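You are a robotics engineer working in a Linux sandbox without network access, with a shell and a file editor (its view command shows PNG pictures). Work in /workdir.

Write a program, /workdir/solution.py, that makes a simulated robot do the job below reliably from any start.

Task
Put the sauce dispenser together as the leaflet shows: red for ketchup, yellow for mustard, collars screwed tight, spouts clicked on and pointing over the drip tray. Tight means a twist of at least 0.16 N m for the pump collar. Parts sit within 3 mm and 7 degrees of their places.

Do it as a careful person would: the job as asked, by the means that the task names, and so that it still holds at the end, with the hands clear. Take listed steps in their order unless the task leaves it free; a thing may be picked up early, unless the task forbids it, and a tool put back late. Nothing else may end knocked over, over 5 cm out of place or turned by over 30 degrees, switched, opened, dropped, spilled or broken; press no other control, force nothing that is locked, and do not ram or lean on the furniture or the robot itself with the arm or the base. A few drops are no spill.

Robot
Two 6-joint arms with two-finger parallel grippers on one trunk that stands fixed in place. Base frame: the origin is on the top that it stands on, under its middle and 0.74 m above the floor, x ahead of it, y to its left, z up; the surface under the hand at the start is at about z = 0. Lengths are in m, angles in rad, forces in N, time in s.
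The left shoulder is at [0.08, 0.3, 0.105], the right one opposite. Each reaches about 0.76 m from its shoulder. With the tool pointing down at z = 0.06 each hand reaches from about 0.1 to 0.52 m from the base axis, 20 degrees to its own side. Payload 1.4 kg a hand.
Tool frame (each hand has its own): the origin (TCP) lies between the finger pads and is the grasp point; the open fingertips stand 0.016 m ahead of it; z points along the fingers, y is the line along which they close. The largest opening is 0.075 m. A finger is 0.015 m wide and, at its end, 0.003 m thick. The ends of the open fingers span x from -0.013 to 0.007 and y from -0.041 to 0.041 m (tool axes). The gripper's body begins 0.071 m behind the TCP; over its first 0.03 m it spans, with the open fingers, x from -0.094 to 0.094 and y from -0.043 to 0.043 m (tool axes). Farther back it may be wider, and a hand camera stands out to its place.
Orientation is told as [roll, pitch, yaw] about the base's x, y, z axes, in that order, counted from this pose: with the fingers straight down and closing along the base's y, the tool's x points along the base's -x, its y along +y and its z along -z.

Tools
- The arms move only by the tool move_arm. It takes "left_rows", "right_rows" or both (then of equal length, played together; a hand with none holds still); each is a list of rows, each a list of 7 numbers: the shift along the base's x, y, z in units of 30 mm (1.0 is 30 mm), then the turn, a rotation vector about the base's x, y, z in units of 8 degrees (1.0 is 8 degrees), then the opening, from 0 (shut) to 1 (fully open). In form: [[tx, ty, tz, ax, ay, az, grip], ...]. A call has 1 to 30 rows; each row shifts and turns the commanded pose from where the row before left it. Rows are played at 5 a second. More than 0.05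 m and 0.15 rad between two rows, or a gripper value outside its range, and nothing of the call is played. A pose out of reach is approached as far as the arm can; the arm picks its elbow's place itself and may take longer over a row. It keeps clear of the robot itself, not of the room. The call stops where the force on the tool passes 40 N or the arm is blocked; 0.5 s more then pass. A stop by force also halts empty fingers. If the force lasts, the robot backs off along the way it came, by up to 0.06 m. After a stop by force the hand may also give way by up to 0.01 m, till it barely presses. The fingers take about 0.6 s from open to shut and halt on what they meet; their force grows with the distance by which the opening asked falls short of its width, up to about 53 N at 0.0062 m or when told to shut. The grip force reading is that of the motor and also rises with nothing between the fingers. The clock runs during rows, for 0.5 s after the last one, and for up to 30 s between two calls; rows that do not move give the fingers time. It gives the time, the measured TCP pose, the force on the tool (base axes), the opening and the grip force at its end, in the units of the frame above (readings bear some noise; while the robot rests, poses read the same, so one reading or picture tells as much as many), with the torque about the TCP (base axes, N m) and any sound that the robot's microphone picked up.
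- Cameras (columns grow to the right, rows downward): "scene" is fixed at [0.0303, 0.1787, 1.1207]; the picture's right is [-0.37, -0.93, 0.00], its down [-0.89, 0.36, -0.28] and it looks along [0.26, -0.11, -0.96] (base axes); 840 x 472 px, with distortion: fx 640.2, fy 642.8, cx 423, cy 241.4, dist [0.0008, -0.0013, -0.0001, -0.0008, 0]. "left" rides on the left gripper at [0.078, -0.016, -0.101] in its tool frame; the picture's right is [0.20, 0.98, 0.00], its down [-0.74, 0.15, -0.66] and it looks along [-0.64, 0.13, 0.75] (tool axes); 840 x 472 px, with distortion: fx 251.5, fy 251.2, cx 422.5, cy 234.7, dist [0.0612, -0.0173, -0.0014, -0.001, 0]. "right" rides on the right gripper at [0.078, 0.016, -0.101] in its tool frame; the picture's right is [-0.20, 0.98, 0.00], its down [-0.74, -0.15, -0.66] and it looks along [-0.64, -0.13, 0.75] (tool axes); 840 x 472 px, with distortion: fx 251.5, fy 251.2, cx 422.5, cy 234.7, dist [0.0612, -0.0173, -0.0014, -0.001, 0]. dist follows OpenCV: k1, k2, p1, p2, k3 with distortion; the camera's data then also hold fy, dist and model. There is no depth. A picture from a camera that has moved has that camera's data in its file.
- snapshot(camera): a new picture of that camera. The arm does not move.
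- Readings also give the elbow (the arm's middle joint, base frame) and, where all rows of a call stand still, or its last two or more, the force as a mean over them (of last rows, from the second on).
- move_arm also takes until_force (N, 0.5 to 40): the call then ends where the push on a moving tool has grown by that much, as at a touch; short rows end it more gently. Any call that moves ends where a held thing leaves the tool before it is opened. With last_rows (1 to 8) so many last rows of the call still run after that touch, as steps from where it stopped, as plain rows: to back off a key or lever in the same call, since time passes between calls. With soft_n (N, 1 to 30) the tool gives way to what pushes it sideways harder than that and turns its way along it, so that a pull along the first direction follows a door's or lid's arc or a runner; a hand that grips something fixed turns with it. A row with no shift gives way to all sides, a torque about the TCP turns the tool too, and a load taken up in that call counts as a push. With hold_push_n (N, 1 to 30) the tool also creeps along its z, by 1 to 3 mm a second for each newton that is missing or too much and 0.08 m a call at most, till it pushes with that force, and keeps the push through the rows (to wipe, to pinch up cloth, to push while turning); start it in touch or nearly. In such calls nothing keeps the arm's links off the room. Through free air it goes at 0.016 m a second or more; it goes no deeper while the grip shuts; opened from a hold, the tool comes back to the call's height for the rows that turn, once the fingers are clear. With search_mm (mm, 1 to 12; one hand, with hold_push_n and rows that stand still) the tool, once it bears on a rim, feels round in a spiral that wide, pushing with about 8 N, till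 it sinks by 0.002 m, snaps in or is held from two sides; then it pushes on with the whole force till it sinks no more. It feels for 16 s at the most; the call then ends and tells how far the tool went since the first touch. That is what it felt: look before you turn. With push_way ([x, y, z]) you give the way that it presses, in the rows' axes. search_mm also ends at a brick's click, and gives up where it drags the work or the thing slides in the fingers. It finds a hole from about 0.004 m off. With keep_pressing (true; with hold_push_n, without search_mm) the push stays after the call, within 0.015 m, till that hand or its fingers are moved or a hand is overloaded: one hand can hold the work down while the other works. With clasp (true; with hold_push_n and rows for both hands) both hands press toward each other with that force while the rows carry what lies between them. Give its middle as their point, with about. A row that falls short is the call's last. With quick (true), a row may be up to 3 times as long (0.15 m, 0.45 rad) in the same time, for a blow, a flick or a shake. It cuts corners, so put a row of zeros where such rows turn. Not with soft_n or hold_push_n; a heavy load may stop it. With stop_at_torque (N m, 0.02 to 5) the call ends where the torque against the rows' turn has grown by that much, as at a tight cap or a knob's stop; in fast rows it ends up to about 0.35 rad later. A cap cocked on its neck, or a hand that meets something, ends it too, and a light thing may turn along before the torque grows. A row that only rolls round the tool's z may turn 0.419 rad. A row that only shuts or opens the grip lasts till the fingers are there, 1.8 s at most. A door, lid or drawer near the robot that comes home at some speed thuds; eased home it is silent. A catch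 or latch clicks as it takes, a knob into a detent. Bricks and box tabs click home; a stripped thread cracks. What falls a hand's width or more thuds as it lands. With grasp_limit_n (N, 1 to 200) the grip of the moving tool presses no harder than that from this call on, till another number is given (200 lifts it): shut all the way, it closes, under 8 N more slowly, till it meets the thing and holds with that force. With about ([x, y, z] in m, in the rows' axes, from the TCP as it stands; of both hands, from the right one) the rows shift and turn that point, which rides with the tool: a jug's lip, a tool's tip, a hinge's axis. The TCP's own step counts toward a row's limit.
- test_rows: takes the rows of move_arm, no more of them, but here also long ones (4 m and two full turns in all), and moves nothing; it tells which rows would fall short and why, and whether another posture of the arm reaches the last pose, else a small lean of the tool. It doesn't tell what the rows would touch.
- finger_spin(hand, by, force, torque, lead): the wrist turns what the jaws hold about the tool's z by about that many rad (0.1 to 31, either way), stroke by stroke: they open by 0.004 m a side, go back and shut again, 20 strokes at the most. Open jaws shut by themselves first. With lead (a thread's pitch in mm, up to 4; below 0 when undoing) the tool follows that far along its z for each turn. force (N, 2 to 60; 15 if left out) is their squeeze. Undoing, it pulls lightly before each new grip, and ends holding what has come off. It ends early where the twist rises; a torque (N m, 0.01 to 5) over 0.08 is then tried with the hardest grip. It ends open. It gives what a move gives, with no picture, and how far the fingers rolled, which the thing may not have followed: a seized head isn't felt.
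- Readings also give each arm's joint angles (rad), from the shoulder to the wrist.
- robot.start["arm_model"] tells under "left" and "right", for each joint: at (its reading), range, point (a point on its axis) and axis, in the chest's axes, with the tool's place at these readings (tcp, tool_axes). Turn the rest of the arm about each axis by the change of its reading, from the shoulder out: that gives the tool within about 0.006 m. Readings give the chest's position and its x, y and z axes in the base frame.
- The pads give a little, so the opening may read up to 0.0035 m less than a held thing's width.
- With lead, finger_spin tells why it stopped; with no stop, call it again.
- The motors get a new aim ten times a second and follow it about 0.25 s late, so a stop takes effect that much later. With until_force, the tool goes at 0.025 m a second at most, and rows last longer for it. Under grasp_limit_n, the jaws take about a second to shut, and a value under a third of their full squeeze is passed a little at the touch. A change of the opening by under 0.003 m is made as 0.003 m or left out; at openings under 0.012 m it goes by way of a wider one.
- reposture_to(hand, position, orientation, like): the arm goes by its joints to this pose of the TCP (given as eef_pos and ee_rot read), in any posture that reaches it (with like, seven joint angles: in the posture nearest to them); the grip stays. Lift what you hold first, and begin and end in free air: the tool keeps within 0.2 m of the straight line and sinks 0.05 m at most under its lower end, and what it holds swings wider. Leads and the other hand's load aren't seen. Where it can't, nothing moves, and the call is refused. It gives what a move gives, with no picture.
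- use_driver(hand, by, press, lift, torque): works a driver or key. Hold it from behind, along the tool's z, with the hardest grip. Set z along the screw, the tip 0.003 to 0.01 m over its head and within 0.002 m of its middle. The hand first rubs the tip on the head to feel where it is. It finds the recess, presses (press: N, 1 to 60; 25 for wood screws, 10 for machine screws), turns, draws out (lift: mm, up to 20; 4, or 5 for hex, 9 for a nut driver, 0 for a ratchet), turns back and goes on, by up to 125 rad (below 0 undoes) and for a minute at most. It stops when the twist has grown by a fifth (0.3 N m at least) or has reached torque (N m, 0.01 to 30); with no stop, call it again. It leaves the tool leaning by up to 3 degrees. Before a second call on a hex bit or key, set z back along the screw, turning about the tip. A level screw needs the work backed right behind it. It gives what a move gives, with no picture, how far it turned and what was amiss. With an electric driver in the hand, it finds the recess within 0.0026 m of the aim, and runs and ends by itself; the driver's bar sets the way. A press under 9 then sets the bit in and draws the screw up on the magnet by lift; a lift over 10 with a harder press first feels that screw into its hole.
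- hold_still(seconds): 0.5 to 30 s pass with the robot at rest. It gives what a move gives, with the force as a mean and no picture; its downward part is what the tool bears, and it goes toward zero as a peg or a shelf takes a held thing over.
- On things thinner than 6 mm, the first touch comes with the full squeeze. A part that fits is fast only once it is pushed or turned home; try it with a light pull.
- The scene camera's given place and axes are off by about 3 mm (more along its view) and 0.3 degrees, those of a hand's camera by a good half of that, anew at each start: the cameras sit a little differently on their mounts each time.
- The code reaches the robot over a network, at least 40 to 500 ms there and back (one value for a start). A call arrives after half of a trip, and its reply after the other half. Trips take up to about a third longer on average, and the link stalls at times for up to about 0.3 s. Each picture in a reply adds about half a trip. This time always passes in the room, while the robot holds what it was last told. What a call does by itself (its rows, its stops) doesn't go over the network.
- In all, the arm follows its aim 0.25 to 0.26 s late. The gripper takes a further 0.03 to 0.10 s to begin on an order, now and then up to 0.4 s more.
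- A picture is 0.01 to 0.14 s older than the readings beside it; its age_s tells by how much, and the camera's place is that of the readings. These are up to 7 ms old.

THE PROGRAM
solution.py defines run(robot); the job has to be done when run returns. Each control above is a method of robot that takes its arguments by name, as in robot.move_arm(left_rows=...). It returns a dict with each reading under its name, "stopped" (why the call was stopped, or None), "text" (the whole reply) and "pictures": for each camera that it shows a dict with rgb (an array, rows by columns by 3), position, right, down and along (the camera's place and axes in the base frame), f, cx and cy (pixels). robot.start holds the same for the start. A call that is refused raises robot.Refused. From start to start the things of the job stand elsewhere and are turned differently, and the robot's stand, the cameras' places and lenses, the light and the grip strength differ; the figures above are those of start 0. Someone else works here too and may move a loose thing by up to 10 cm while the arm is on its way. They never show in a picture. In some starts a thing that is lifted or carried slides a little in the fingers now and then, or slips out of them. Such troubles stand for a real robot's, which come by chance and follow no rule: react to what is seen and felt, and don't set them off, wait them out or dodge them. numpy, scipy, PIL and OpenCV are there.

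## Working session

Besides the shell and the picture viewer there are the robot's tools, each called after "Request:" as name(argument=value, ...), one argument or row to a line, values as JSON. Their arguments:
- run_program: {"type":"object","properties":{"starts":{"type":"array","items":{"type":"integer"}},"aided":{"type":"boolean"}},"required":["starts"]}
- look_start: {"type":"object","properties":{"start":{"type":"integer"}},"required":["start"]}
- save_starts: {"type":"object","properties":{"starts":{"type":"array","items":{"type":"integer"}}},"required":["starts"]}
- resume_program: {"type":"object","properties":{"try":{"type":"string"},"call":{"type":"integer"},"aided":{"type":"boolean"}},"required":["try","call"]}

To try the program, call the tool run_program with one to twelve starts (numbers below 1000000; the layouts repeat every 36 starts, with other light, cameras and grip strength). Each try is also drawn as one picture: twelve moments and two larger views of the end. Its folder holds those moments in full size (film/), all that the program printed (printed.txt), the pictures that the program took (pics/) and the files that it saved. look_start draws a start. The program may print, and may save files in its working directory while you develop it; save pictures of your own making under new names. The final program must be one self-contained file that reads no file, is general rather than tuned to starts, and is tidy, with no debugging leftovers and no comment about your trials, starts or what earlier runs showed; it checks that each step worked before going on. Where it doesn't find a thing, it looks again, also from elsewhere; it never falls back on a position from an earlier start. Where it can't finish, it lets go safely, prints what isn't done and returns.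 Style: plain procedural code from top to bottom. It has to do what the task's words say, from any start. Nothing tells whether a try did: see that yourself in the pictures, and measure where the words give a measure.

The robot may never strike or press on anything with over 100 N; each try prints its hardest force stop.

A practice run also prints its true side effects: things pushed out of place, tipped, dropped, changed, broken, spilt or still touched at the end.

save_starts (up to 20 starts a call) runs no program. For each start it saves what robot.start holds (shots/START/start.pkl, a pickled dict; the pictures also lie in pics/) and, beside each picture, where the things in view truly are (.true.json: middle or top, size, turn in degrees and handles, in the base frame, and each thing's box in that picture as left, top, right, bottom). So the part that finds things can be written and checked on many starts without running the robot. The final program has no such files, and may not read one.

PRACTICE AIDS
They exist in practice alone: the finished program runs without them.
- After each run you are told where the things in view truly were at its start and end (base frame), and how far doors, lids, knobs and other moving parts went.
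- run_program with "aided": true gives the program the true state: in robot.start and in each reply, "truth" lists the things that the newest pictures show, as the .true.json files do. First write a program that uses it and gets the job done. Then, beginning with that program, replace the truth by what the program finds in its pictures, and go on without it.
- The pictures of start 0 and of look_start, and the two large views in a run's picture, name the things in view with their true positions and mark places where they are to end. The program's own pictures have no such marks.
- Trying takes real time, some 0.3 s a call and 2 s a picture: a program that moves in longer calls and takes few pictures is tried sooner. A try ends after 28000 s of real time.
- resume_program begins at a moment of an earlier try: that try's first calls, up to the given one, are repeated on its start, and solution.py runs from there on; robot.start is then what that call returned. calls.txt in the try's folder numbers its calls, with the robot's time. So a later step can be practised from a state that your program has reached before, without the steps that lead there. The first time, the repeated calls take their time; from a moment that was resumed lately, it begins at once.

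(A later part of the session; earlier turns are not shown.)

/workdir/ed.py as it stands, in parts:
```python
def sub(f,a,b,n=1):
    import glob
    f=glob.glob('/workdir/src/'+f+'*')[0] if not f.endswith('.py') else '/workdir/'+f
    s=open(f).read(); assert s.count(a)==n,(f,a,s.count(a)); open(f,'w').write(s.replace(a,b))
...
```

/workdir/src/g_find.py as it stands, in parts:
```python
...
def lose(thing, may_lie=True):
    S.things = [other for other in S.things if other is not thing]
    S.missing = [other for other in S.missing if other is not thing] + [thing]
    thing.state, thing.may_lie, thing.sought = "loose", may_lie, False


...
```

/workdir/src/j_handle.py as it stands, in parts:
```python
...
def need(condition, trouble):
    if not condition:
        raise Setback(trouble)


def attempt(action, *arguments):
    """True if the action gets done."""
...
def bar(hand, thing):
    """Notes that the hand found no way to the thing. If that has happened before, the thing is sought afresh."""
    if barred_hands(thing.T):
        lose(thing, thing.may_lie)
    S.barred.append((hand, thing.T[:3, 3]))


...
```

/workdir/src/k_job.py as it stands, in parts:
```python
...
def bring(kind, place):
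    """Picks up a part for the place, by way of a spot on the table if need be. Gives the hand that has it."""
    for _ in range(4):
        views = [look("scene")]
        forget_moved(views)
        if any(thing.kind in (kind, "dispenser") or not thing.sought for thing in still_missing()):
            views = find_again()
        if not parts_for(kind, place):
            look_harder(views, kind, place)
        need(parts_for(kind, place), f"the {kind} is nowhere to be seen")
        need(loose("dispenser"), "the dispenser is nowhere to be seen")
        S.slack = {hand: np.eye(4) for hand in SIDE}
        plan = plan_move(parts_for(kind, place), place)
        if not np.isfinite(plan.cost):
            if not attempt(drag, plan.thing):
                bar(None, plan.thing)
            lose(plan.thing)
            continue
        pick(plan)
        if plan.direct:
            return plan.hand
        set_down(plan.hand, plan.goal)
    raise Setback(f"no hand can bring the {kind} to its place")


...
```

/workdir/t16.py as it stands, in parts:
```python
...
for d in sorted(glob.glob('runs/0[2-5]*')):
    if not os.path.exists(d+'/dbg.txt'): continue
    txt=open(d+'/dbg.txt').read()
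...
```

```bash
cd /workdir && cat src/i_grasp.py; cat ed.py; sed -n 1,200p exp.py | head -120
```

```text
# ---------------------------------------------------------------- choosing grasps

TILTS = np.arange(-57, 91, 3) * DEG
BACK_OFF, LIFT, FINGERTIP = 45 * MM, 35 * MM, np.array([0, 0, 16 * MM])


def spins(step, first=0, end=360):
    return turn("z", np.arange(first, end, step) * DEG)


def grips(places, tilts=TILTS, pad=(1, 0, 8)):
    """Tool poses with the pad on each place (a frame on the part, closing along its y), at each tilt."""
    tools = turn("y", -tilts) @ DOWN @ shift(*np.multiply(pad, -MM))
    return (np.reshape(places, (-1, 1, 4, 4)) @ tools).reshape(-1, 4, 4)


def part(kind, width, holds, alike, seat, entry, release, capture, force=200, slop=(1.5, 0.7, 1.5, 0.5, 2, 0.01), room=30):
    """How a part is handled.

    holds: tool poses in its frame. alike: the turns that leave it as it is.
    seat, entry, release: the height of its foot when it is home, where it meets its place, and where it is let go.
    capture: how far off it may be and still go in. slop: how it may shift and turn in the grip.
    room: by how much the fingers open beyond its width, unless the place is cramped.
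    """
    others = hand_balls("left", width * MM)[2 * len(FINGER_BALLS):]
    holds = holds[(distance_to(kind, apply(holds, others[:, :3])) - others[:, 3]).min(1) > 0]
    return kind, SimpleNamespace(width=width * MM, wide=min((width + room) * MM, FULL_OPENING), narrow=(width + 12) * MM,
                                 holds=holds, alike=alike, seat=seat * MM, entry=entry * MM, release=release * MM,
                                 capture=capture * MM, force=force, slop=slop)


ROUND = spins(6)
TRAY_HOLDS = grips([shift(0, -23 * MM, 19 * MM) @ spin @ shift(x * MM) for spin in spins(180) for x in (-30, -45, -60, -75)]
                   + [shift(93 * MM, 0, 19 * MM) @ spin for spin in spins(180, 90)], TILTS[TILTS > -16 * DEG])
SPOUT_HOLDS = grips(shift(z=14 * MM) @ np.r_[spins(10, 50, 131), spins(10, 250, 291)], TILTS[TILTS > -37 * DEG])
SPOUT_HOLDS = SPOUT_HOLDS[distance_to("spout", apply(SPOUT_HOLDS, hand_balls("left", 36 * MM)[:, :3])).min(1) > 1.5 * MM]
BESIDE_NOZZLE = shift(z=7.5 * MM) @ turn("z", np.array([20, 160, 195, 345]) * DEG)
RIGHTING_HOLDS = np.r_[grips(BESIDE_NOZZLE[:2], np.array([-39, -42, -129, -132]) * DEG, (1, 0, 11)),  # for a toppled spout
                       grips(BESIDE_NOZZLE[2:], np.array([132, 135, 138]) * DEG, (1, 0, 11)),
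                       grips(shift(z=9 * MM) @ spins(180, 90), np.arange(150, 211, 15) * DEG)]
COLLAR_HOLDS = np.r_[grips(shift(z=34 * MM)), grips(shift(z=9 * MM), np.r_[120:151:3, -150:-119:3] * DEG)]  # the latter turn it over
CARRYING_HOLDS = {kind: grips(shift(z=np.array(heights) * MM), np.r_[-126:-44:9, 45:127:9] * DEG)  # across a toppled part's middle
                  for kind, heights in {"barrel": (25, 48), "plunger": (45,), "spring": (20,)}.items()}
BALL_TURNS = (ROUND[:, None] @ shift(z=9.5 * MM) @ turn("y", -TILTS[TILTS > -37 * DEG]) @ shift(z=-9.5 * MM)).reshape(-1, 4, 4)
PARTS = dict([
    part("tray", 2, TRAY_HOLDS, spins(180), 4, 13, 5, 2.5, slop=(1.5, 0.7, 1.5, 2, 2, 0.7), room=20),
    part("barrel", 36, grips(shift(z=93 * MM)), ROUND, 29, 104, 31, 2.4),
    part("ball", 19, grips(shift(z=9.5 * MM), np.zeros(1), (1, 0, 9.5)), BALL_TURNS, 33.5, 128, 132.5, 4, force=25, room=22),
    part("spring", 26, grips(shift(z=32 * MM)), ROUND, 55, 126, 108, 1.1, slop=(2, 1, 2, 1, 1, 0.01)),
    part("plunger", 13, grips(shift(z=68 * MM)), ROUND, 95, 126, 97, 2.4),
    part("collar", 47.4, COLLAR_HOLDS, ROUND, 92, 139, 102, 2.2),
    part("spout", 34, SPOUT_HOLDS, spins(360), 163, 175, 164, 1.5, slop=(1.5, 0.7, 1.5, 0.5, 2, 2)),
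])
BARREL_MOUTH = 110 * MM  # the height of the collar's foot where its bore meets the barrel
ROD_TOP = PARTS["spout"].entry


def approach_height(kind):
    """Where a part's foot comes to before it goes down to its place; a collar has to clear the rod."""
    return (ROD_TOP if kind == "collar" else PARTS[kind].entry) + 16 * MM


def strain(hand, tools, opening, skip):
    """How awkward each tool pose is; infinite where the hand can't go."""
    q = joints_for(hand, tools)
    room, cost = joint_room(q), np.full(len(tools), np.inf)
    can = room > 0.035
    if can.any():
        gap = clearance(hand, q[can], opening, skip, at_work=True)
        reach = norm(tools[can, :2, 3] - base_of(hand)[:2], axis=1)
        awkward = 0.03 / room[can] + 0.006 / (np.maximum(gap, 0) + 0.003) + 0.3 * q[can, 4] ** 2 + 0.05 * q[can, 5] ** 2 + reach ** 2
        awkward += 2 * ramp(-q[can, 2], -0.68, -0.5)  # a nearly stretched arm can't be placed finely
        blind = gap_to_things(apply(tools[can], np.linspace(0.3, 0.9, 8)[:, None] * S.mount[hand][:3, 3]), 0, skip).min(1) < 0
        cost[can] = np.where(gap > -4 * MM, awkward + 4 * ramp(-gap, 0, 4 * MM) + 4 * blind, np.inf)
    return cost


def stand_offs(hand, tools, opening, skip):
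    """For each tool pose, where the hand best waits before closing in (back along its fingers, or above), and the strain there."""
    back, above = tools @ shift(z=-BACK_OFF), shift(z=BACK_OFF) @ tools
    costs = strain(hand, back, opening, skip), strain(hand, above, opening, skip) + 0.5
    return np.where((costs[0] <= costs[1])[:, None, None], back, above), np.minimum(*costs)


def stand_off(hand, tool, skip=None):
    return stand_offs(hand, tool[None], S.opening[hand], skip)[0][0]


def ways_to_hold(hand, thing, T, rise, holds):
    """For each hold of the thing at pose T: the cost of its best version, and that tool pose.

    The hand must also be able to back off, and to lift the thing by rise.
    """
    how = PARTS[thing.kind]
    tools = (T @ how.alike[:, None] @ holds).reshape(-1, 4, 4)
    cost = 0.5 * np.arccos(-tools[:, 2, 2].clip(-1, 1)) ** 2 + 4 * barred_hands(T).count(hand)
    for failed in S.failed:
        cost += (failed.hand == hand) * (np.minimum(*[norm(tools - T, axis=(1, 2)) for T in (failed.take, failed.put)]) < 0.45)

    def strain_with(opening):
        total = strain(hand, tools, opening, thing)
        can = np.isfinite(total)
        total[can] += strain(hand, shift(z=rise) @ tools[can], how.width, thing) + stand_offs(hand, tools[can], opening, thing)[1]
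        return total / 2

    wide = strain_with(how.wide)
    cost = (cost + (wide if wide.min() < 3 else np.minimum(wide, strain_with(how.narrow) + 2))).reshape(len(how.alike), -1)
    best = cost.argmin(0), np.arange(cost.shape[1])
    off_centre = norm(holds[:, :2, 3], axis=1) ** 2 * 100 * (thing.kind == "tray")
    return cost[best] + off_centre, tools.reshape(*cost.shape, 4, 4)[best]


def opening_at(hand, thing, tool):
    how = PARTS[thing.kind]
    wide, narrow = (strain(hand, tool[None], opening, thing)[0] for opening in (how.wide, how.narrow))
    return how.narrow if wide > narrow + 2 else how.wide


def options(thing, T, rise=LIFT):
    holds = PARTS[thing.kind].holds
    if lying(thing.T):
        holds = RIGHTING_HOLDS if thing.kind == "spout" else np.r_[holds, CARRYING_HOLDS.get(thing.kind, holds[:0])]
    return {hand: ways_to_hold(hand, thing, T, rise, holds) for hand in SIDE}


def easiest(ways):
    return min(ways[hand][0].min() for hand in SIDE)


def tray_corner(side):
    return shift(*POINTS["tray"].max(0) * [side, -1, 0])


def dipped(side, spot, pitch, roll):
    """The tray's pose with its front corner on that side so many mm toward the end wall, toward the front and over the table."""
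    slant = tray_corner(side) @ turn("y", side * pitch * DEG) @ turn("x", roll * DEG) @ inv(tray_corner(side))
    return S.dispenser.T @ PLACES["front"] @ shift(*np.multiply(spot, [side, -1, 1]) * MM) @ slant


def options_at_place(thing, goal):
    """options() for fitting the thing. The tray goes in by a steep hold on its long wall, a corner first."""
    ways = options(thing, goal, approach_height(thing.kind) - PARTS[thing.kind].release)
    for hand, (cost, tools) in ways.items() if thing.kind == "tray" else []:
        holds = inv(goal) @ tools
        strains = [strain(hand, np.where(holds[:, :1, 3:] > 0, dipped(1, *stage), dipped(-1, *stage)) @ holds, 0, thing)
                   for stage in (([8, 0, 6], 5, 10), ([0, 12, 8], -2, 10), ([-12, 2, 8], -2, 0))]
        cost += np.minimum(np.max(strains, axis=0) / 2, 4) + np.where(abs(TRAY_HOLDS[:, 1, 1]) > 0.5, 0, np.inf)
        cost += 6 * ramp(np.arccos(-tools[:, 2, 2].clip(-1, 1)), 30 * DEG, 60 * DEG)
    return ways


def cheapest(thing, take, put, goal):
    """The best plan for one hand to take the thing and put it at the goal, from the options for each."""
    hand = min(SIDE, key=lambda hand: (take[hand][0] + put[hand][0]).min())
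    costs = take[hand][0] + put[hand][0]
    k = costs.argmin()
    return SimpleNamespace(thing=thing, hand=hand, cost=costs[k], take=take[hand][1][k], put=put[hand][1][k], goal=goal)


def room_around(thing, poses):
    """For each pose of the thing, the gap to all else on the table and to the room that the arms' bases need."""
    points = apply(poses, SURFACE_BALLS[thing.kind][:, :3])
    from_bases = np.min([norm((points - base_of(hand))[..., :2], axis=-1) for hand in SIDE], axis=0) - 0.08
    return np.minimum(gap_to_things(points, 0, thing), from_bases).min(-1)


def free_spots(thing):
    """Poses in which the thing can be set down well clear of all else, the handiest first."""
    places = np.array([[x, y, 0] for x in np.arange(0.16, 0.53, 0.04) for y in np.arange(-0.52, 0.53, 0.04)])
    gap = gap_to_things(places + [0, 0, 0.015], np.ptp(POINTS[thing.kind][:, :2], axis=0).min() / 2, thing)
    reach = np.array([norm(places - base_of(hand), axis=1) for hand in SIDE])
    merit = 4 * gap - np.maximum(reach.max(0), 0.36) - 3 * np.maximum(0.22 - reach.min(0), 0)
    chosen = []
    for place in places[np.argsort(-merit)][np.sort(-merit) < 1]:
        if len(chosen) < 14 and all(norm(place - other) > 0.07 for other in chosen):
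            poses = spins(45, 0, {"spout": 360, "tray": 180}.get(thing.kind, 1))
            poses = shift(*place) @ np.concatenate([poses] + [spins(60) @ T for T in TOPPLED.get(thing.kind, []) if lying(thing.T)])
            poses = poses[room_around(thing, poses) > 25 * MM]
            chosen += [place] * bool(len(poses))
            yield from poses


def plan_detour(thing, take, put):
    """The best move to a spot on the table from which a hand can bring the thing to its place. Its cost counts both moves."""
    plans = []
    for spot in free_spots(thing):
        there = options(thing, spot)
        plans.append(cheapest(thing, take, there, spot))
        plans[-1].cost += 1 + min(cheapest(thing, there, put, None).cost, 20 + easiest(there))
    return plans


def plan_righting(spout):
    """Moves that stand a toppled spout up, or that lay it on its side so that a hand can do that next."""
    take, plans = options(spout, spout.T), []
    for spot in free_spots(spout):
        there = options(spout, spot)
        standing_up = min(cost[RIGHTING_HOLDS[:, 2, 2] < 0].min() for cost, _ in there.values())
        plans.append(cheapest(spout, take, there, spot))
        plans[-1].cost += lying(spot) * (10 + min(standing_up, 15 + 3 * leaning(spot)))
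    return plans


def plan_clearing(thing):
    """Moves that set aside a part which keeps the hands from the thing."""
    plans, everything = [], S.things
    for other in loose():
        if other.kind in PARTS and 0 < norm(middle_of(other) - middle_of(thing)) < 0.28:
            S.things = [t for t in everything if t is not other]
            freed = easiest(options(thing, thing.T))
            S.things = everything
            if freed < easiest(options(thing, thing.T)) - 2:
                take = options(other, other.T)
                for spot in free_spots(other):
                    if norm(spot[:3, 3] - thing.T[:3, 3]) > 0.25:
                        plans.append(cheapest(other, take, options(other, spot), spot))
                        plans[-1].cost += 3 + freed
    return plans


def plan_toward(things, goal):
    """The best plan to bring one of the things to the goal, or on its way there."""
    ways = [(thing, options(thing, thing.T), options_at_place(thing, goal)) for thing in things]
    plans = [cheapest(*way, goal) for way in ways]
    if things[0].kind == "spout" and lying(things[0].T):
        plans = plan_righting(things[0]) + (plan_clearing(things[0]) if easiest(ways[0][1]) > 10 else []) or plans
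    elif min(plan.cost for plan in plans) > 6:
        plans += [plan for way in ways if np.isfinite(easiest(way[1])) for plan in plan_detour(*way)]
        plans += [plan for thing, take, _ in ways if easiest(take) > 4 for plan in plan_clearing(thing)]
    plan = min(plans, key=lambda plan: plan.cost)
    plan.direct = plan.goal is goal
    return plan


def plan_move(things, place):
    """plan_toward() the place. If no hand can put a spout on straight, it goes on turned aside, to be aimed later."""
    kind, plans = things[0].kind, []
    for aside in (0, -15, 15, -30, 30, -50, 50) if kind == "spout" and not lying(things[0].T) else (0,):
        if all(plan.cost > 15 for plan in plans):
            plans.append(plan_toward(things, S.dispenser.T @ PLACES[place] @ shift(z=PARTS[kind].release) @ turn("z", aside * DEG)))
            plans[-1].aside = turn("z", aside * DEG)
    return min(plans, key=lambda plan: plan.cost)


def top_of(thing):
    """An upright frame on the top of the thing; of a spout, on that of its cap."""
    points = apply(thing.T, HULLS["spout"][0] if thing.kind == "spout" else POINTS[thing.kind])
    middle = points.mean(0) if thing.kind == "spout" else middle_of(thing)
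    return shift(*middle[:2], points[:, 2].max())


def plan_drag(thing):
    """The best way to draw the thing over the table: its cost, the hand, the tool's pose on top_of() the thing, and the pull."""
    top, axis, plans = top_of(thing), thing.T[:3, 2], [(np.inf, None, None, None)]
    pulls = (turn("z", np.arctan2(axis[1], axis[0])) @ spins(30) @ shift(x=np.array([0.06, 0.11]))[:, None])[..., :3, 3].reshape(-1, 3)
    room = np.array([room_around(thing, shift(*(share * pulls).T) @ thing.T) for share in (0, 0.2, 0.4, 0.7, 1)])
    pulls = pulls[room.min(0) > min(room[0, 0], 3 * MM) - 3 * MM]
    grasps = [min(easiest(options(thing, shift(*pull) @ thing.T)), 20) for pull in pulls]
    short, tilt, roll = np.reshape(np.meshgrid([0, 6, 12], np.arange(0, 80, 4), np.arange(-90, 91, 22.5)), (3, -1))
    for hand in SIDE:
        out = top[:3, 3] - base_of(hand)
        holds = turn("z", np.arctan2(out[1], out[0])) @ shift(x=-short * MM) @ turn("y", -tilt * DEG) @ DOWN @ turn("z", roll * DEG)
        holds = holds @ shift(*-FINGERTIP)
        at_start = sum(strain(hand, shift(z=z) @ top @ holds, 0, thing) for z in (0, LIFT)) + 0.3 * short + 0.05 * tilt
        for pull, grasp in zip(pulls, grasps):
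            costs = at_start + sum(strain(hand, shift(*share * pull) @ top @ holds, 0, thing) for share in (0.5, 1))
            rolling = lying(thing.T) * (thing.kind != "spout") * norm(np.cross(axis, pull / norm(pull)))
            plans.append((costs.min() / 2 + grasp + 8 * rolling + 20 * max(norm(out + pull), 0.4), hand, holds[costs.argmin()], pull))
    return min(plans, key=lambda plan: plan[0])
def sub(f,a,b,n=1):
    import glob
    f=glob.glob('/workdir/src/'+f+'*')[0] if not f.endswith('.py') else '/workdir/'+f
    s=open(f).read(); assert s.count(a)==n,(f,a,s.count(a)); open(f,'w').write(s.replace(a,b))
def cut(f,a,b,new):
    """Replaces from a up to (not including) b; b None: to the end."""
    import glob
    f=glob.glob('/workdir/src/'+f+'*')[0] if not f.endswith('.py') else '/workdir/'+f
    s=open(f).read(); assert s.count(a)==1,(f,a,s.count(a)); i=s.index(a); j=len(s) if b is None else s.index(b,i+1)
    open(f,'w').write(s[:i]+new+s[j:])


def few(steps, n=2):
    for _ in range(n):
        if carry_out(*steps[0]):
            steps.pop(0)
            checkpoint(steps)
    print('left', len(steps))


def one(steps):
    few(steps, 1)


def drop_once(rng, place):
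    hand = next(h for h in SIDE if S.held[h]); thing = S.held[hand]
    S.slack[hand] = np.eye(4); take_readings(S.reply)
    goal = joints_for(hand, over_place(place, approach_height(thing.kind)) @ inv(thing.in_hand))
    path = find_path(hand, goal)
    if path is not None:
        qs = np.vstack([leg(a, b) for a, b in zip([S.q[hand]] + path, path)])
        k = int(len(qs) * rng.uniform(0.1, 0.85))
        follow(hand, list(qs[1:k + 2:2]))
    log('DROP', thing.kind, thing.T[:3, 3])
    set_grip(hand, PARTS[thing.kind].wide); S.robot.hold_still(seconds=1); set_grip(hand, 0)
    look('scene'); log('  lies', brief(truth_of(thing)))
    attempt(recover)


def fetch(kind, place):
    S.failed = []
    for k in range(8):
        S.plan = None
        if attempt(bring, kind, place):
            return True
        S.failed += [S.plan] if S.plan else []
        attempt(recover)
    return False


def drop_tests(kinds, others, count=2):
    def test(*_):
        rng = np.random.default_rng(int(abs(S.home['left'].sum()) * 1e6))
        for kind in kinds + list(rng.choice(others, 1 if others else 0)):
            kind = str(kind)
            place = 'front' if kind == 'tray' else str(rng.choice(['red', 'yellow']))
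            for t in loose(kind):
                if t.colour is None and len(loose(kind)) > 1:
                    t.colour = None
            ok = fetch(kind, place)
            for _ in range(count):
                if ok:
                    part = S.plan.thing
                    hidden = [t for t in loose(kind) if t.colour is None]
                    for t in hidden: t.state = 'spare'
                    drop_once(rng, place); n = D.n
                    ok = fetch(kind, place)
                    for t in hidden: t.state = 'loose'
                    log('RESULT', kind, 'ok' if ok else 'FAILED', D.n - n); print(kind, ok, D.n - n)
                    checkpoint([])
            attempt(recover)
            if not ok:
                S.missing = [t for t in S.missing if t.kind != kind]
        return False
    return test
```

```bash
cd /workdir && cat t16.py | head -40; for d in runs/04[4-9]_* runs/05[0-3]_*; do grep -H -B3 "slipped out" $d/dbg.txt 2>/dev/null | cut -c1-150 | sed 's#runs/##; s#/dbg.txt##'; done | grep -v "^--" | awk '{print}' | tail -90
```

```text
from show import *
import re
for d in sorted(glob.glob('runs/0[2-5]*')):
    if not os.path.exists(d+'/dbg.txt'): continue
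    txt=open(d+'/dbg.txt').read()
    if 'held thing left' not in txt: continue
    try: lg=logof(d[5:])
    except Exception as e: continue
    calls=lg['calls']; lines=txt.split('\n')
    first=int(re.match(r'\[(\d+)',lines[0]).group(1)); off=0 if not lg.get('first') else None
    if off is None: continue
    for i,l in enumerate(lines):
        if 'held thing left' in l:
            n=int(re.match(r'\[(\d+)',l).group(1)); hand='left' if '(left hand)' in l else 'right'
            pk=[x for x in lines[:i] if 'PICK' in x][-1]; kind=pk.split()[3]; n0=int(re.match(r'\[(\d+)',pk).group(1))
            ok=[c for c in calls if isinstance(c[2],dict)]
            p=np.array(ok[n][2][hand+'_eef_pos'])
            lifted=[int(re.match(r'\[(\d+)',x).group(1)) for x in lines[:i] if 'lifted' in x]; nl=lifted[-1] if lifted and lifted[-1]>n0 else None
            p0=np.array(ok[nl][2][hand+'_eef_pos']) if nl else p
            disp=[t for t in ok[0][2]['truth'] if 'dispenser' in t['name']][0]['centre']
            print(d[5:],kind,'calls after lift',n-nl if nl else None,'moved %.2f'%norm(p-p0),'z %.2f'%p[2],'from disp %.2f'%norm((p-disp)[:2]))
044_start78-[913 1506s]   lined 7 32 31.7 bear 0.81 [-2.415  3.789  1.524  0.218  0.258  0.285] held 0.74 0.78 [ 0.008 -0.016 -0.499 -0.7
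044_start78-[913 1506s] SETBACK the spout can't be lined up
044_start78-[915 1508s]   NOTE move_arm stopped in row 30 (right hand): the held thing left the tool; the commanded pose is now the measu
044_start78:[915 1515s] SETBACK the spout slipped out of the fingers
048_start108-[81 187s]   miss [-0.209 -0.306 -1.721]
048_start108-[84 190s]   lifted 2.0 held 0.47 0.78 [ 0.708  0.209 -1.498  1.698 -0.643  0.396] err [ 1.8 -3.1 -0.3 -0.2]
048_start108-[86 198s]   NOTE move_arm stopped in row 26 (left hand): the held thing left the tool; the commanded pose is now the measure
048_start108:[86 203s] SETBACK the tray slipped out of the fingers
052_start141-[600 871s]   loose plunger 0.58 0.95 [-1.739  0.007  0.   ] err [ 1.  -2.2  0. ]
052_start141-[601 873s]   miss [0.309 0.699 0.19 ]
052_start141-[603 874s]   NOTE move_arm stopped in row 5 (left hand): the held thing left the tool; the commanded pose is now the measure
052_start141:[603 876s] SETBACK the plunger slipped out of the fingers
052_start145-[817 1490s]   loose spout 0.66 0.74 [0.183 0.61  0.   ] err [-2.9 -0.3 -0.  -0. ]
052_start145-[820 1494s]   miss [0.502 0.121 1.314]
052_start145-[822 1496s]   NOTE move_arm stopped in row 5 (left hand): the held thing left the tool; the commanded pose is now the measur
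052_start145:[822 1497s] SETBACK the spout slipped out of the fingers
053_start142-[177 313s]   miss [ 1.194 -0.107 -1.297]
053_start142-[180 316s]   lifted 33.9 held 0.54 0.88 [ 0.153  0.081 -0.258  0.841  0.564 -0.012] err [0.1 4.2 0.2]
053_start142-[181 316s]   NOTE move_arm stopped in row 7 (left hand): the held thing left the tool; the commanded pose is now the measure
053_start142:[181 318s] SETBACK the barrel slipped out of the fingers
053_start151-[270 434s]   loose tray 0.71 0.71 [-0.344 -0.234  0.   ] err [-5.1 -6.   1.3 -0.2]
053_start151-[272 436s]   miss [-0.849  0.408 -0.448]
053_start151-[274 437s]   NOTE move_arm stopped in row 5 (left hand): the held thing left the tool; the commanded pose is now the measure
053_start151:[274 439s] SETBACK the tray slipped out of the fingers
053_start153-[147 296s]     slid? 0.66 0.76 [-0.107 -0.113  0.159 -0.417  0.066  0.001]
053_start153-[147 296s]   lifted 35.0 held 0.60 0.66 [ 0.066  0.425 -0.125 -0.692  0.178  0.005] err [-1.  -0.5 -0.7]
053_start153-[148 296s]   NOTE move_arm stopped in row 11 (left hand): the held thing left the tool; the commanded pose is now the measur
053_start153:[148 300s] SETBACK the barrel slipped out of the fingers
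053_start153-[183 361s]   miss [ 0.627 -1.616  0.808]
053_start153-[186 364s]   lifted 34.6 held 0.36 0.82 [ 0.609  0.895  0.45   0.593 -0.336 -0.005] err [-2.8 -1.1  0.3]
053_start153-[187 364s]   NOTE move_arm stopped in row 10 (left hand): the held thing left the tool; the commanded pose is now the measur
053_start153:[187 369s] SETBACK the barrel slipped out of the fingers
```

```bash
cd /workdir && sed -i "s/p0=np.array(ok\[nl\]\[2\]\[hand+'_eef_pos'\]) if nl else p/p0=np.array([c for c in ok[:nl+1] if hand+'_eef_pos' in c[2]][-1][2][hand+'_eef_pos']) if nl else p/; s/p=np.array(ok\[n\]\[2\]\[hand+'_eef_pos'\])/p=np.array([c for c in ok[:n+1] if hand+'_eef_pos' in c[2]][-1][2][hand+'_eef_pos'])/" t16.py && timeout 500 python3 t16.py 2>&1 | tail -50; ls -d runs/0[2-5]* | wc -l
```

```text
050_start124 collar calls after lift 155 moved 0.26 z 0.14 from disp 0.05
050_start126 collar calls after lift 175 moved 0.42 z 0.13 from disp 0.06
050_start127 collar calls after lift 148 moved 0.19 z 0.13 from disp 0.07
050_start127 collar calls after lift 153 moved 0.51 z 0.14 from disp 0.10
050_start128 collar calls after lift 133 moved 0.44 z 0.13 from disp 0.06
050_start128 collar calls after lift 167 moved 0.16 z 0.14 from disp 0.10
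051_start129 collar calls after lift 120 moved 0.27 z 0.13 from disp 0.06
051_start130 collar calls after lift 125 moved 0.15 z 0.14 from disp 0.09
051_start132 collar calls after lift 139 moved 0.34 z 0.14 from disp 0.07
051_start132 collar calls after lift 173 moved 0.47 z 0.14 from disp 0.10
051_start133 collar calls after lift 234 moved 0.33 z 0.14 from disp 0.07
051_start133 collar calls after lift 159 moved 0.59 z 0.15 from disp 0.09
051_start133 collar calls after lift 160 moved 0.59 z 0.15 from disp 0.09
051_start134 collar calls after lift 122 moved 0.46 z 0.13 from disp 0.05
051_start134 collar calls after lift 134 moved 0.46 z 0.13 from disp 0.08
051_start135 collar calls after lift 140 moved 0.38 z 0.14 from disp 0.04
051_start136 collar calls after lift 135 moved 0.20 z 0.14 from disp 0.06
051_start137 collar calls after lift 146 moved 0.40 z 0.13 from disp 0.08
051_start137 collar calls after lift 129 moved 0.29 z 0.14 from disp 0.06
051_start137 collar calls after lift 130 moved 0.29 z 0.14 from disp 0.06
052_start138 collar calls after lift 182 moved 0.43 z 0.13 from disp 0.04
052_start138 collar calls after lift 151 moved 0.20 z 0.14 from disp 0.07
052_start139 collar calls after lift 203 moved 0.43 z 0.13 from disp 0.09
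052_start139 collar calls after lift 134 moved 0.36 z 0.13 from disp 0.07
052_start140 collar calls after lift 136 moved 0.32 z 0.14 from disp 0.07
052_start140 collar calls after lift 141 moved 0.42 z 0.14 from disp 0.05
052_start141 plunger calls after lift None moved 0.00 z 0.11 from disp 0.14
052_start141 collar calls after lift 154 moved 0.38 z 0.14 from disp 0.04
052_start141 collar calls after lift 140 moved 0.39 z 0.13 from disp 0.09
052_start143 collar calls after lift 123 moved 0.29 z 0.13 from disp 0.06
052_start144 collar calls after lift 124 moved 0.35 z 0.13 from disp 0.06
052_start144 collar calls after lift 137 moved 0.41 z 0.13 from disp 0.05
052_start145 collar calls after lift 143 moved 0.27 z 0.13 from disp 0.07
052_start145 collar calls after lift 178 moved 0.49 z 0.14 from disp 0.09
052_start145 spout calls after lift None moved 0.00 z 0.05 from disp 0.27
052_start146 collar calls after lift 136 moved 0.35 z 0.13 from disp 0.08
052_start146 collar calls after lift 123 moved 0.33 z 0.13 from disp 0.09
053_start141 collar calls after lift 176 moved 0.38 z 0.14 from disp 0.04
053_start141 collar calls after lift 189 moved 0.39 z 0.14 from disp 0.09
053_start142 barrel calls after lift 1 moved 0.12 z 0.23 from disp 0.12
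053_start147 collar calls after lift 144 moved 0.43 z 0.13 from disp 0.06
053_start149 collar calls after lift 124 moved 0.16 z 0.14 from disp 0.06
053_start149 collar calls after lift 131 moved 0.40 z 0.14 from disp 0.07
053_start150 collar calls after lift 136 moved 0.48 z 0.14 from disp 0.09
053_start150 collar calls after lift 135 moved 0.49 z 0.14 from disp 0.09
053_start151 tray calls after lift None moved 0.00 z 0.07 from disp 0.26
053_start152 collar calls after lift 157 moved 0.40 z 0.13 from disp 0.08
053_start152 collar calls after lift 127 moved 0.47 z 0.14 from disp 0.06
053_start153 barrel calls after lift 1 moved 0.08 z 0.21 from disp 0.19
053_start153 barrel calls after lift 1 moved 0.16 z 0.28 from disp 0.12
220
```

```bash
cd /workdir && cat > e.py <<'EOF'
from ed import *
sub('k_', '''            if not attempt(drag, plan.thing):
                bar(None, plan.thing)
            lose(plan.thing)
            continue
''', '''            dragged = attempt(drag, plan.thing)
            if not dragged:
                bar(None, plan.thing)
            lose(plan.thing)
            need(dragged, f"no hand can grasp the {kind}")
            continue
''')
EOF
python3 e.py && cat build.py && cat st.sh && sed -n 420,800p src/j_handle.py
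```

```text
"""build.py final | dev [RUN CALL [function in exp.py]]"""
import sys,glob,os
def source(dev,resume=None):
    s=''.join(open(f).read() for f in sorted(glob.glob('/workdir/src/*.py')))
    if not dev: return ''.join(l for l in s.splitlines(True) if '#DEV' not in l)
    return s+open('/workdir/dev.py').read()+f'\nRESUME = {resume!r}\n'+f"STEPS[:] = STEPS[:{os.environ.get('N', 13)}]\n"+(open('/workdir/exp.py').read() if resume and len(resume)>2 or os.environ.get('X') else '')+os.environ.get('X','')+'\n'
if __name__=='__main__':
    a=sys.argv[2:]
    s=source(sys.argv[1]=='dev',(a[0],int(a[1]),*a[2:]) if a else None); compile(s,'solution.py','exec')
    open('/workdir/solution.py','w').write(s); print(len(s.splitlines()),'lines')
#!/bin/bash
# st.sh RUNPREFIX : one line per start
for d in runs/$1_*; do
  echo "$(basename $d) $(tail -n1 $d/dbg.txt | cut -c1-40) done $(grep -c DONE $d/dbg.txt) | $(grep 'SETBACK\|Error' $d/dbg.txt | sed -E 's/^\[([0-9]+) [0-9]+s\] SETBACK (the )?/\1 /' | cut -c1-42 | head -${2:-8} | tr '\n' ';')"
done
    thing = S.held[hand]
    if thing.kind == "collar":
        settle(hand, shift(z=thing.T[2, 3] - goal[2, 3]) @ goal @ inv(thing.in_hand), 3 * MM)
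    glide(hand, shift(z=9 * MM) @ goal @ inv(thing.in_hand))
    line_up(hand, place, goal, capture)


def enter(hand, place, view, mouth, depth, capture):
    """Feels the held part into the mouth. Each miss narrows down how wrong the pictures are, and so the next aim."""
    thing = S.held[hand]
    random, spring = np.random.default_rng(len(S.failed)), thing.kind == "spring"
    ray = (mouth[:3, 3] - view.T[:3, 3]) / norm(mouth[:3, 3] - view.T[:3, 3])
    across, along = 0.7 + 0.3 * len(S.failed), 2.5 if spring else 1.3
    errors = (across * random.standard_t(4, (6000, 3)) + along * random.standard_t(4, (6000, 1)) * ray) * MM
    odds, aim = np.ones(len(errors)), np.zeros(3)

    def inside():
        return thing.T[2, 3] < mouth[2, 3] + aim[2] - depth

    for misses in range(7 if spring else 9):
        log("  high", D.bear, D.held, "rel", rel_err(thing), "aim", aim / MM)  #DEV
        come_down(hand, place, shift(*aim) @ mouth, capture)
        D.sunk = []  #DEV
        above, slope = thing.T[:3, 3] - mouth[:3, 3], sinking_slope(hand)
        entered = sink(hand, inside)
        met = above + slope * (thing.T[2, 3] - mouth[2, 3] - above[2])
        log("  sunk", entered, D.sunk, (thing.T[:3, 3] - mouth[:3, 3]) / MM, met / MM)  #DEV
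        if not entered and capture < 1.2 * MM and (misses == 6 or not spring):  # a search may twist a spring in the fingers
            search(hand, 4)
            entered = inside() and norm(thing.T[:2, 3] - mouth[:2, 3]) < 9 * MM
            log("  searched", entered, (thing.T[:3, 3] - mouth[:3, 3]) / MM, rel_err(thing))  #DEV
        if entered:
            return aim * [1, 1, 0]
        true = met + errors
        odds *= 0.1 + ramp(norm(true[:, :2], axis=1) / capture, 0.6, 1.2)
        weights = odds / (1 + (true[:, 2] / (0.9 * MM)) ** 2) ** 3
        likely = random.choice(errors, 400, p=weights / weights.sum())
        chances = (norm(likely[:, None, :2] - likely[:, :2], axis=2) < capture).sum(1)
        aim = -np.r_[likely[chances.argmax(), :2], likely[:, 2].mean()].clip(-6 * MM, 6 * MM)
        glide(hand, shift(z=16 * MM) @ tool_now(hand))
        check_held(take_bearings(hand, place))
    raise Setback(f"the {thing.kind} won't go into its place")


def lower(hand, goal):
    """Lowers the held part to the goal in short steps. Gives how far above it the part is stopped."""
    thing = S.held[hand]
    for _ in range(12):
        height = thing.T[2, 3] - goal[2, 3]
        step = min(height, 12 * MM)
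        if height < 1.5 * MM:
            break
        glide(hand, shift(z=height - step) @ goal @ inv(thing.in_hand), 5 * MM)
        if thing.T[2, 3] - goal[2, 3] > height - 0.3 * step:
            break
    log("  lowered", (thing.T[:3, 3] - goal[:3, 3]) / MM, S.reply[hand + "_force"])  #DEV
    return thing.T[2, 3] - goal[2, 3]


def push_command(hand, point, force):
    """The change of the joint commands that makes a point of the tool push down with the force."""
    return -force * jacobian(hand, point)[2] / STIFFNESS


def lay_in(hand, place):
    """Dips the tray's corner by the fingers into the recess, and lays the tray down from there, feeling for the walls.

    It is in once walls stop it at both ends and at the front.
    """
    tray = S.held[hand]
    side = np.sign(inv(tray.in_hand)[0, 3])

    def spot_now():
        corner = tray_corner(side)
        return (inv(dipped(side, [0, 0, 0], 0, 0) @ corner) @ tray.T @ corner)[:3, 3] * [side, -1, 1] / MM

    def move(spot, *slant):
        moved = glide(hand, dipped(side, spot, *slant) @ inv(tray.in_hand), 3 * MM)
        log("  slid", moved, np.round(spot, 1), slant, spot_now().round(1), (difference(inv(S.dispenser.T) @ tray.T, np.eye(4))[3:] / DEG).round(1), S.reply[hand + "_force"])  #DEV
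        return moved

    def slide(spot, axis, wall, *slant):
        """Slides the corner along an axis toward the wall expected there. Gives where it is stopped, if it is."""
        nonlocal floor
        way = np.sign(wall - spot[axis])
        for spot[axis] in np.arange(spot[axis], wall + 20 * way, 5 * way):
            before, moved = spot_now(), move([*spot, floor], *slant)
            now, pressing = spot_now(), S.reply[hand + "_force"][2] > 4.5
            if pressing:  # friction would pass for a wall
                floor = max(floor, min(floor + 3, now[2] - 2.5))
            lag, early, gain = way * (np.array([spot[axis], wall - 4 * way, before[axis]]) - now[axis])
            if lag > 9 + 0.7 * np.clip(early, 0, 10) + 4 * pressing + 2 * (not moved) and gain > -2:
                return now[axis]
            if not moved:
                break
        return None

    rolls = np.array([12, 9, 6])
    roll = max(rolls[np.isfinite(strain(hand, dipped(side, [0, 3, 5], 5, rolls) @ inv(tray.in_hand), 0, tray))], default=3)
    for x, y in ([-9, -4], [-16, -7], [-16, -1]):
        come_down(hand, place, shift(*sinking_slope(hand) * 4 * MM) @ dipped(side, [x, y, 9], 5, roll), PARTS["tray"].capture)
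        D.sunk = []  #DEV
        sink(hand, lambda: spot_now()[2] < -4)
        if spot_now()[:2].max() > 0 and move([x, y, spot_now()[2]], 5, roll):  # the corner may have come down on the ledge
            sink(hand, lambda: spot_now()[2] < -2)
        mark("slid", look(hand)), log("  touch", D.sunk, spot_now().round(1), rel_err(tray), brief(truth_of(tray)))  #DEV
        floor = min(spot_now()[2] - 1.5, 5)
        near = slide([x, y], 0, 3, 5, roll)
        floor = min(floor, max(spot_now()[2], 0))
        front = near and slide([near - 3.5, y], 1, 2.5, -2, roll)
        far = front and slide([near - 3.5, front], 0, near - 6, -2.5, 0)
        middle = far and 1.5 < near - far < 12 and (near + far) / 2 + 1.5
        D.front = front  #DEV
        front = middle and slide([middle, front], 1, max(front + 1, 4), -2, 0)
        log("  walls", near, D.front, far), log("  again", front)  #DEV
        if front:
            move([middle, front - 5.7, floor - 1], -2, 0)  # off the wall, with both ends kept down
            return
        glide(hand, shift(z=25 * MM) @ tool_now(hand))
        check_held(take_bearings(hand, place))
    raise Setback("the tray won't go into its recess")


def lean_back(hand, seat, in_hand):
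    """Leans a fitted spout back before it is let go: its weight rights the rod from there, but not from a lean to the front."""
    for _ in range(2):
        glide(hand, seat @ shift(y=3 * MM) @ turn("x", -3 * DEG) @ inv(in_hand), 4 * MM)
    log("  leant", difference(tool_now(hand) @ in_hand, seat) / [MM, MM, MM, DEG, DEG, DEG], S.reply[hand + "_force"])  #DEV


def click_on(hand, place):
    """Presses the spout straight down, harder and harder, till it clicks."""
    spout, snaps = S.held[hand], S.snaps
    for force in (3, 6, 9, 12, 15, 18, 21, 25, 29):
        resync(hand)
        goal = joints_for(hand, over_place(place, spout.T[2, 3] - 3 * MM) @ inv(spout.in_hand))
        send(hand, leading(hand, [goal]) + push_command(hand, spout.in_hand[:3, 3], force))
        log("  press", force, S.reply[hand + "_force"], round(spout.T[2, 3] / MM, 1), (difference(spout.T, over_place(place, 0))[[0, 1, 3, 4]] / [MM, MM, DEG, DEG]).round(1))  #DEV
        if S.snaps > snaps:
            break
    relax(hand)
    need(S.snaps > snaps, "the spout doesn't click on")
    lean_back(hand, over_place(place, PARTS["spout"].seat), spout.in_hand)


def check_dropped(hand, thing, place):
    """Looks, if need be from elsewhere, whether the barrel stands with a free mouth after a part was dropped into it."""
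    barrel = fitted("barrel", place)
    for view in islice(chain([take_bearings(hand, place)], views_onto(barrel)), 5):
        match = refine(view, [barrel], barrel.T, [0.5] * 6, reaches=(2, 2))[1]
        log("  mouth", round(match, 2), D.bear)  #DEV
        mark("seated", view)  #DEV
        if match > 0.4:
            return
    lose(thing)
    raise Setback(f"the {thing.kind} didn't drop into the barrel")


def check_seated(hand, thing, place):
    """Looks whether the part that was let go is in its place."""
    view = take_bearings(hand, place)
    thing.T = over_place(place, PARTS[thing.kind].seat + 9 * MM * (thing.kind == "collar"))
    find_nozzle(view, thing)
    start, (tilt, most) = thing.T, {"collar": (5, 6), "tray": (1.5, 9)}.get(thing.kind, (2, 4))
    match = fit_near(view, thing, start, start, [1.5, 1.5, 3, tilt, tilt, 2 if thing.kind in HEADINGS else 0.01])
    off = difference(thing.T, start)
    log("  seated", round(match, 2), off / [MM, MM, MM, DEG, DEG, DEG], D.bear, brief(truth_of(thing)))  #DEV
    mark("seated", view)  #DEV
    rise = (apply(thing.T, POINTS[thing.kind]) - apply(start, POINTS[thing.kind]))[:, 2].max()
    sunk = off[2] < -4 * MM and thing.kind != "tray"
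    need(match > 0.5 and norm(off[:2]) < 4 * MM and rise < most * MM and not sunk, f"the {thing.kind} isn't in its place")


def fit(hand, place):
    thing = S.held[hand]
    how = PARTS[thing.kind]
    go_to(hand, over_place(place, approach_height(thing.kind)) @ inv(thing.in_hand))
    view = take_bearings(hand, place)
    if thing.kind != "ball":
        check_held(view)
    if thing.kind == "collar":
        find_rod(view, place)
    mark("high", view)  #DEV
    if thing.kind == "tray":
        lay_in(hand, place)
    elif thing.kind == "ball":
        come_down(hand, place, over_place(place, how.entry), how.capture)
    else:
        aim = enter(hand, place, view, mouth_of(thing.kind, place), 6.5 * MM, how.capture)
        if thing.kind == "collar":
            aim = enter(hand, place, view, over_place(place, BARREL_MOUTH), 5 * MM, 0.8 * MM)
        need(lower(hand, shift(*aim) @ over_place(place, how.release)) < 8 * MM, f"the {thing.kind} jams")
    if thing.kind == "spout":
        click_on(hand, place)
    thuds = S.thuds
    let_go(hand)
    if thing.kind == "spring" and S.thuds > thuds:  # its short drop into the barrel is silent
        lose(thing)
        raise Setback("the spring fell beside the barrel")
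    if thing.kind in SHINY:
        thing.T = over_place(place, how.seat)
        check_dropped(hand, thing, place)
    else:
        check_seated(hand, thing, place)
    if thing.kind != "collar":
        thing.T = over_place(place, how.seat)
    thing.state, thing.place, thing.seat = "fitted", place, inv(S.dispenser.T) @ thing.T


# ---------------------------------------------------------------- screwing a collar down

SCREW_OPENING, PITCH = 68 * MM, 3 * MM


def plan_strokes(collar, place):
    """The hand, the hold and the angles about the neck that give a long stroke."""
    angles, best = np.arange(-360, 360, 5) * DEG, None
    low, high = (S.dispenser.T @ seat_of("collar", place) @ shift(z=z) @ turn("z", angles[:72]) for z in (0, 11 * MM))
    for hand in SIDE:
        for hold in PARTS["collar"].holds[::2]:
            cost = np.max([strain(hand, tools, SCREW_OPENING, collar) for tools in (low @ hold, high @ hold)], axis=0)
            cost = np.tile(cost, 2)
            for count in (25, 21, 17, 13, 9, 6):
                worst = np.lib.stride_tricks.sliding_window_view(cost, count).max(1)
                total = worst.min() + 25 / count + 0.5 * np.arccos(-hold[2, 2]) ** 2
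                if np.isfinite(total) and (best is None or total < best.cost):
                    best = SimpleNamespace(cost=total, hand=hand, hold=hold, angles=angles[worst.argmin():][:count])
    need(best, "no hand can turn the collar")
    return best


def is_tight(hand, hold, idle):
    """Twists the collar with the full grip. True if it resists well beyond the idle torque of a free stroke."""
    set_grip(hand, 0)
    for _ in range(5):
        before = tool_now(hand)
        neck = shift(*(before @ inv(hold))[:3, 3])
        resync(hand)
        if not send(hand, leading(hand, joints_for(hand, neck @ turn("z", [-0.055]) @ inv(neck) @ before))):
            break
        gave, twist = -difference(tool_now(hand), before)[5], S.reply[hand + "_torque"][2]
        log("  twist", round(gave, 3), twist, idle)  #DEV
        if twist > max(idle, 0.1) + 0.3:
            return True
        if gave > 0.04 and twist < idle + 0.1:
            break
    return False


def screw_down(place):
    """Turns the collar clockwise in strokes. The light grip is a clutch: it slips rather than strip the thread."""
    collar = fitted("collar", place)
    plan = plan_strokes(collar, place)
    hand, angles = plan.hand, plan.angles
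    log("SCREW", hand, round(np.arccos(-plan.hold[2, 2]) / DEG), angles[[0, -1]] / DEG, round(plan.cost, 2))  #DEV
    seat = S.dispenser.T @ seat_of("collar", place)

    def upright():
        return shift(z=max(collar.T[2, 3] - seat[2, 3], 0)) @ seat

    def tools(angles):
        return upright() @ turn("z", angles) @ plan.hold

    def measure():
        view, before = take_bearings(hand, place, collar), collar.T
        match = fit_near(view, collar, upright(), upright(), [0.5, 0.5, 2, 1, 1, 0.01])
        mark("screw", view)  #DEV
        log("  collar", round(match, 2), round((collar.T[2, 3] - seat[2, 3]) / MM, 1), D.bear[:9], brief(truth_of(collar)))  #DEV
        collar.T = collar.T if match > 0.35 else before
        collar.seat = inv(S.dispenser.T) @ collar.T
        need(match > 0.35, "the collar can't be seen on its neck")
        find_rod(view, place)
        return collar.T[2, 3] - seat[2, 3]

    make_way(hand, *tools(angles))
    ready_fingers(hand, SCREW_OPENING)
    half = len(angles) // 2
    go_to(hand, stand_off(hand, tools(angles[half]), collar))
    measure()
    need(glide(hand, tools(angles[half])), "the hand can't get to the collar")
    back, smooth, tight, idle = angles[half:], True, False, []
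    for stroke in range(int(2000 * DEG / np.ptp(angles))):
        follow(hand, joints_for(hand, tools(back[1::2])))
        if stroke % 3 == 0:
            settle(hand, tools(angles[-1]), 3 * MM)
            measure()
        settle(hand, tools(angles[-1]), 1.5 * MM)
        set_grip(hand, 0, 12)
        need(abs(S.opening[hand] - PARTS["collar"].width) < 5 * MM, "the fingers missed the collar")
        if not smooth or collar.T[2, 3] - seat[2, 3] < 2.5 * MM:
            tight = is_tight(hand, plan.hold, np.median(idle or 0.1))
            if tight:
                break
            set_grip(hand, 0, 12)
        resync(hand)
        smooth = send(hand, leading(hand, joints_for(hand, tools(angles[-2::-1]))) + push_command(hand, np.zeros(3), 3))
        idle.append(S.reply[hand + "_torque"][2])
        smooth = smooth and idle[-1] < 0.2
        log("  stroke", round(S.reply[hand + "_grasp_force"], 1), S.reply[hand + "_torque"], S.reply[hand + "_force"])  #DEV
        relax(hand)
        set_grip(hand, SCREW_OPENING)
        collar.T, back = shift(z=-PITCH * np.ptp(angles) / (2 * np.pi)) @ collar.T, angles
    relax(hand)
    set_grip(hand, SCREW_OPENING)
    follow(hand, joints_for(hand, tools(angles[-2:half - 1:-1] if tight else angles[1:half + 1])))
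    back_off(hand)
    need(tight and measure() < 4 * MM, "the collar isn't screwed down tight")
    collar.T, collar.seat = seat, seat_of("collar", place)


# ---------------------------------------------------------------- aiming a spout

def views_onto(part):
    """Pictures that may show a fitted part, with bearings taken: the scene camera's, then the hands' from place after place."""
    for hand in SIDE:
        park(hand)
    view = look("scene")
    motion, match = refine(view, [S.dispenser], S.dispenser.T, [3, 3, 0.1, 0.1, 0.1, 2])
    if match > 0.45:
        view.T = inv(motion) @ view.T
        yield view
    for hand in sorted(SIDE, key=lambda hand: abs(norm(part.T[:3, 3] - base_of(hand)) - 0.45)):
        S.slack[hand] = np.eye(4)
        for q in lookouts(hand, middle_of(part)):
            if travel(hand, q):
                yield take_bearings(hand, part.place)
        park(hand)


def measure_aim(spout):
    """By what angle a fitted spout is turned from pointing straight over the tray."""
    seat = S.dispenser.T @ seat_of("spout", spout.place)
    for view in views_onto(spout):
        before = spout.T
        seen = find_nozzle(view, spout) > 0.3 and fit_near(view, spout, spout.T, spout.T, [1.5, 1.5, 1, 0.5, 0.5, 4]) > 0.55
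        angle, spout.T = heading(inv(seat) @ spout.T), before
        log("  aim", view.camera, seen, round(angle / DEG, 1), brief(truth_of(spout)), brief(truth_of(S.dispenser))), mark("aim", view)  #DEV
        if seen:
            spout.T, spout.seat = seat @ turn("z", angle), seat_of("spout", spout.place) @ turn("z", angle)
            return angle
    raise Setback("the spout can't be seen on its rod")


def turn_spout(spout, angle):
    """Turns a fitted spout by the angle, or as far as a hand can in one hold."""
    take, plans = options(spout, spout.T, 0), []
    for most in (30, 20, 12, 6):
        goal = spout.T @ turn("z", np.clip(angle, -most * DEG, most * DEG))
        plans.append(cheapest(spout, take, options(spout, goal, 0), goal))
        plans[-1].cost += 10 * max(abs(angle) - most * DEG, 0)
    plan = S.plan = min(plans, key=lambda plan: plan.cost)
    need(np.isfinite(plan.cost), "no hand can turn the spout")
    hand, opening = plan.hand, opening_at(plan.hand, spout, plan.take)
    log("TURN", hand, round(plan.cost, 2), round(np.arccos(-plan.take[2, 2]) / DEG), round(angle / DEG, 1), round(heading(inv(spout.T) @ plan.goal) / DEG))  #DEV
    make_way(hand, plan.take, plan.put)
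    ready_fingers(hand, opening)
    go_to(hand, stand_off(hand, plan.take, spout))
    for _ in range(2):
        take_bearings(hand, spout.place)
        miss = settle(hand, plan.take)
    need(miss < 3.5 * MM, "the hand can't get to the spout")
    set_grip(hand, 0, 25)
    glide(hand, plan.put, 4 * MM)
    settle(hand, plan.put, tries=2)
    log("  turned", difference(tool_now(hand), plan.put) / [MM, MM, MM, DEG, DEG, DEG], S.reply[hand + "_force"], S.reply[hand + "_torque"])  #DEV
    lean_back(hand, plan.goal, inv(plan.put) @ plan.goal)
    set_grip(hand, opening)
    spout.T = plan.goal
    back_off(hand)


def aim_spouts():
    """Turns the fitted spouts on their rods till they point over the tray."""
    spouts = [thing for thing in S.things if thing.state == "fitted" and thing.kind == "spout"]
    for _ in range(8):
        angle, spout = max(((measure_aim(spout), spout) for spout in spouts), key=lambda aim: abs(aim[0]))
        if abs(angle) < 3.5 * DEG:
            return
        turn_spout(spout, -angle)
    raise Setback("a spout doesn't point over the tray")
```

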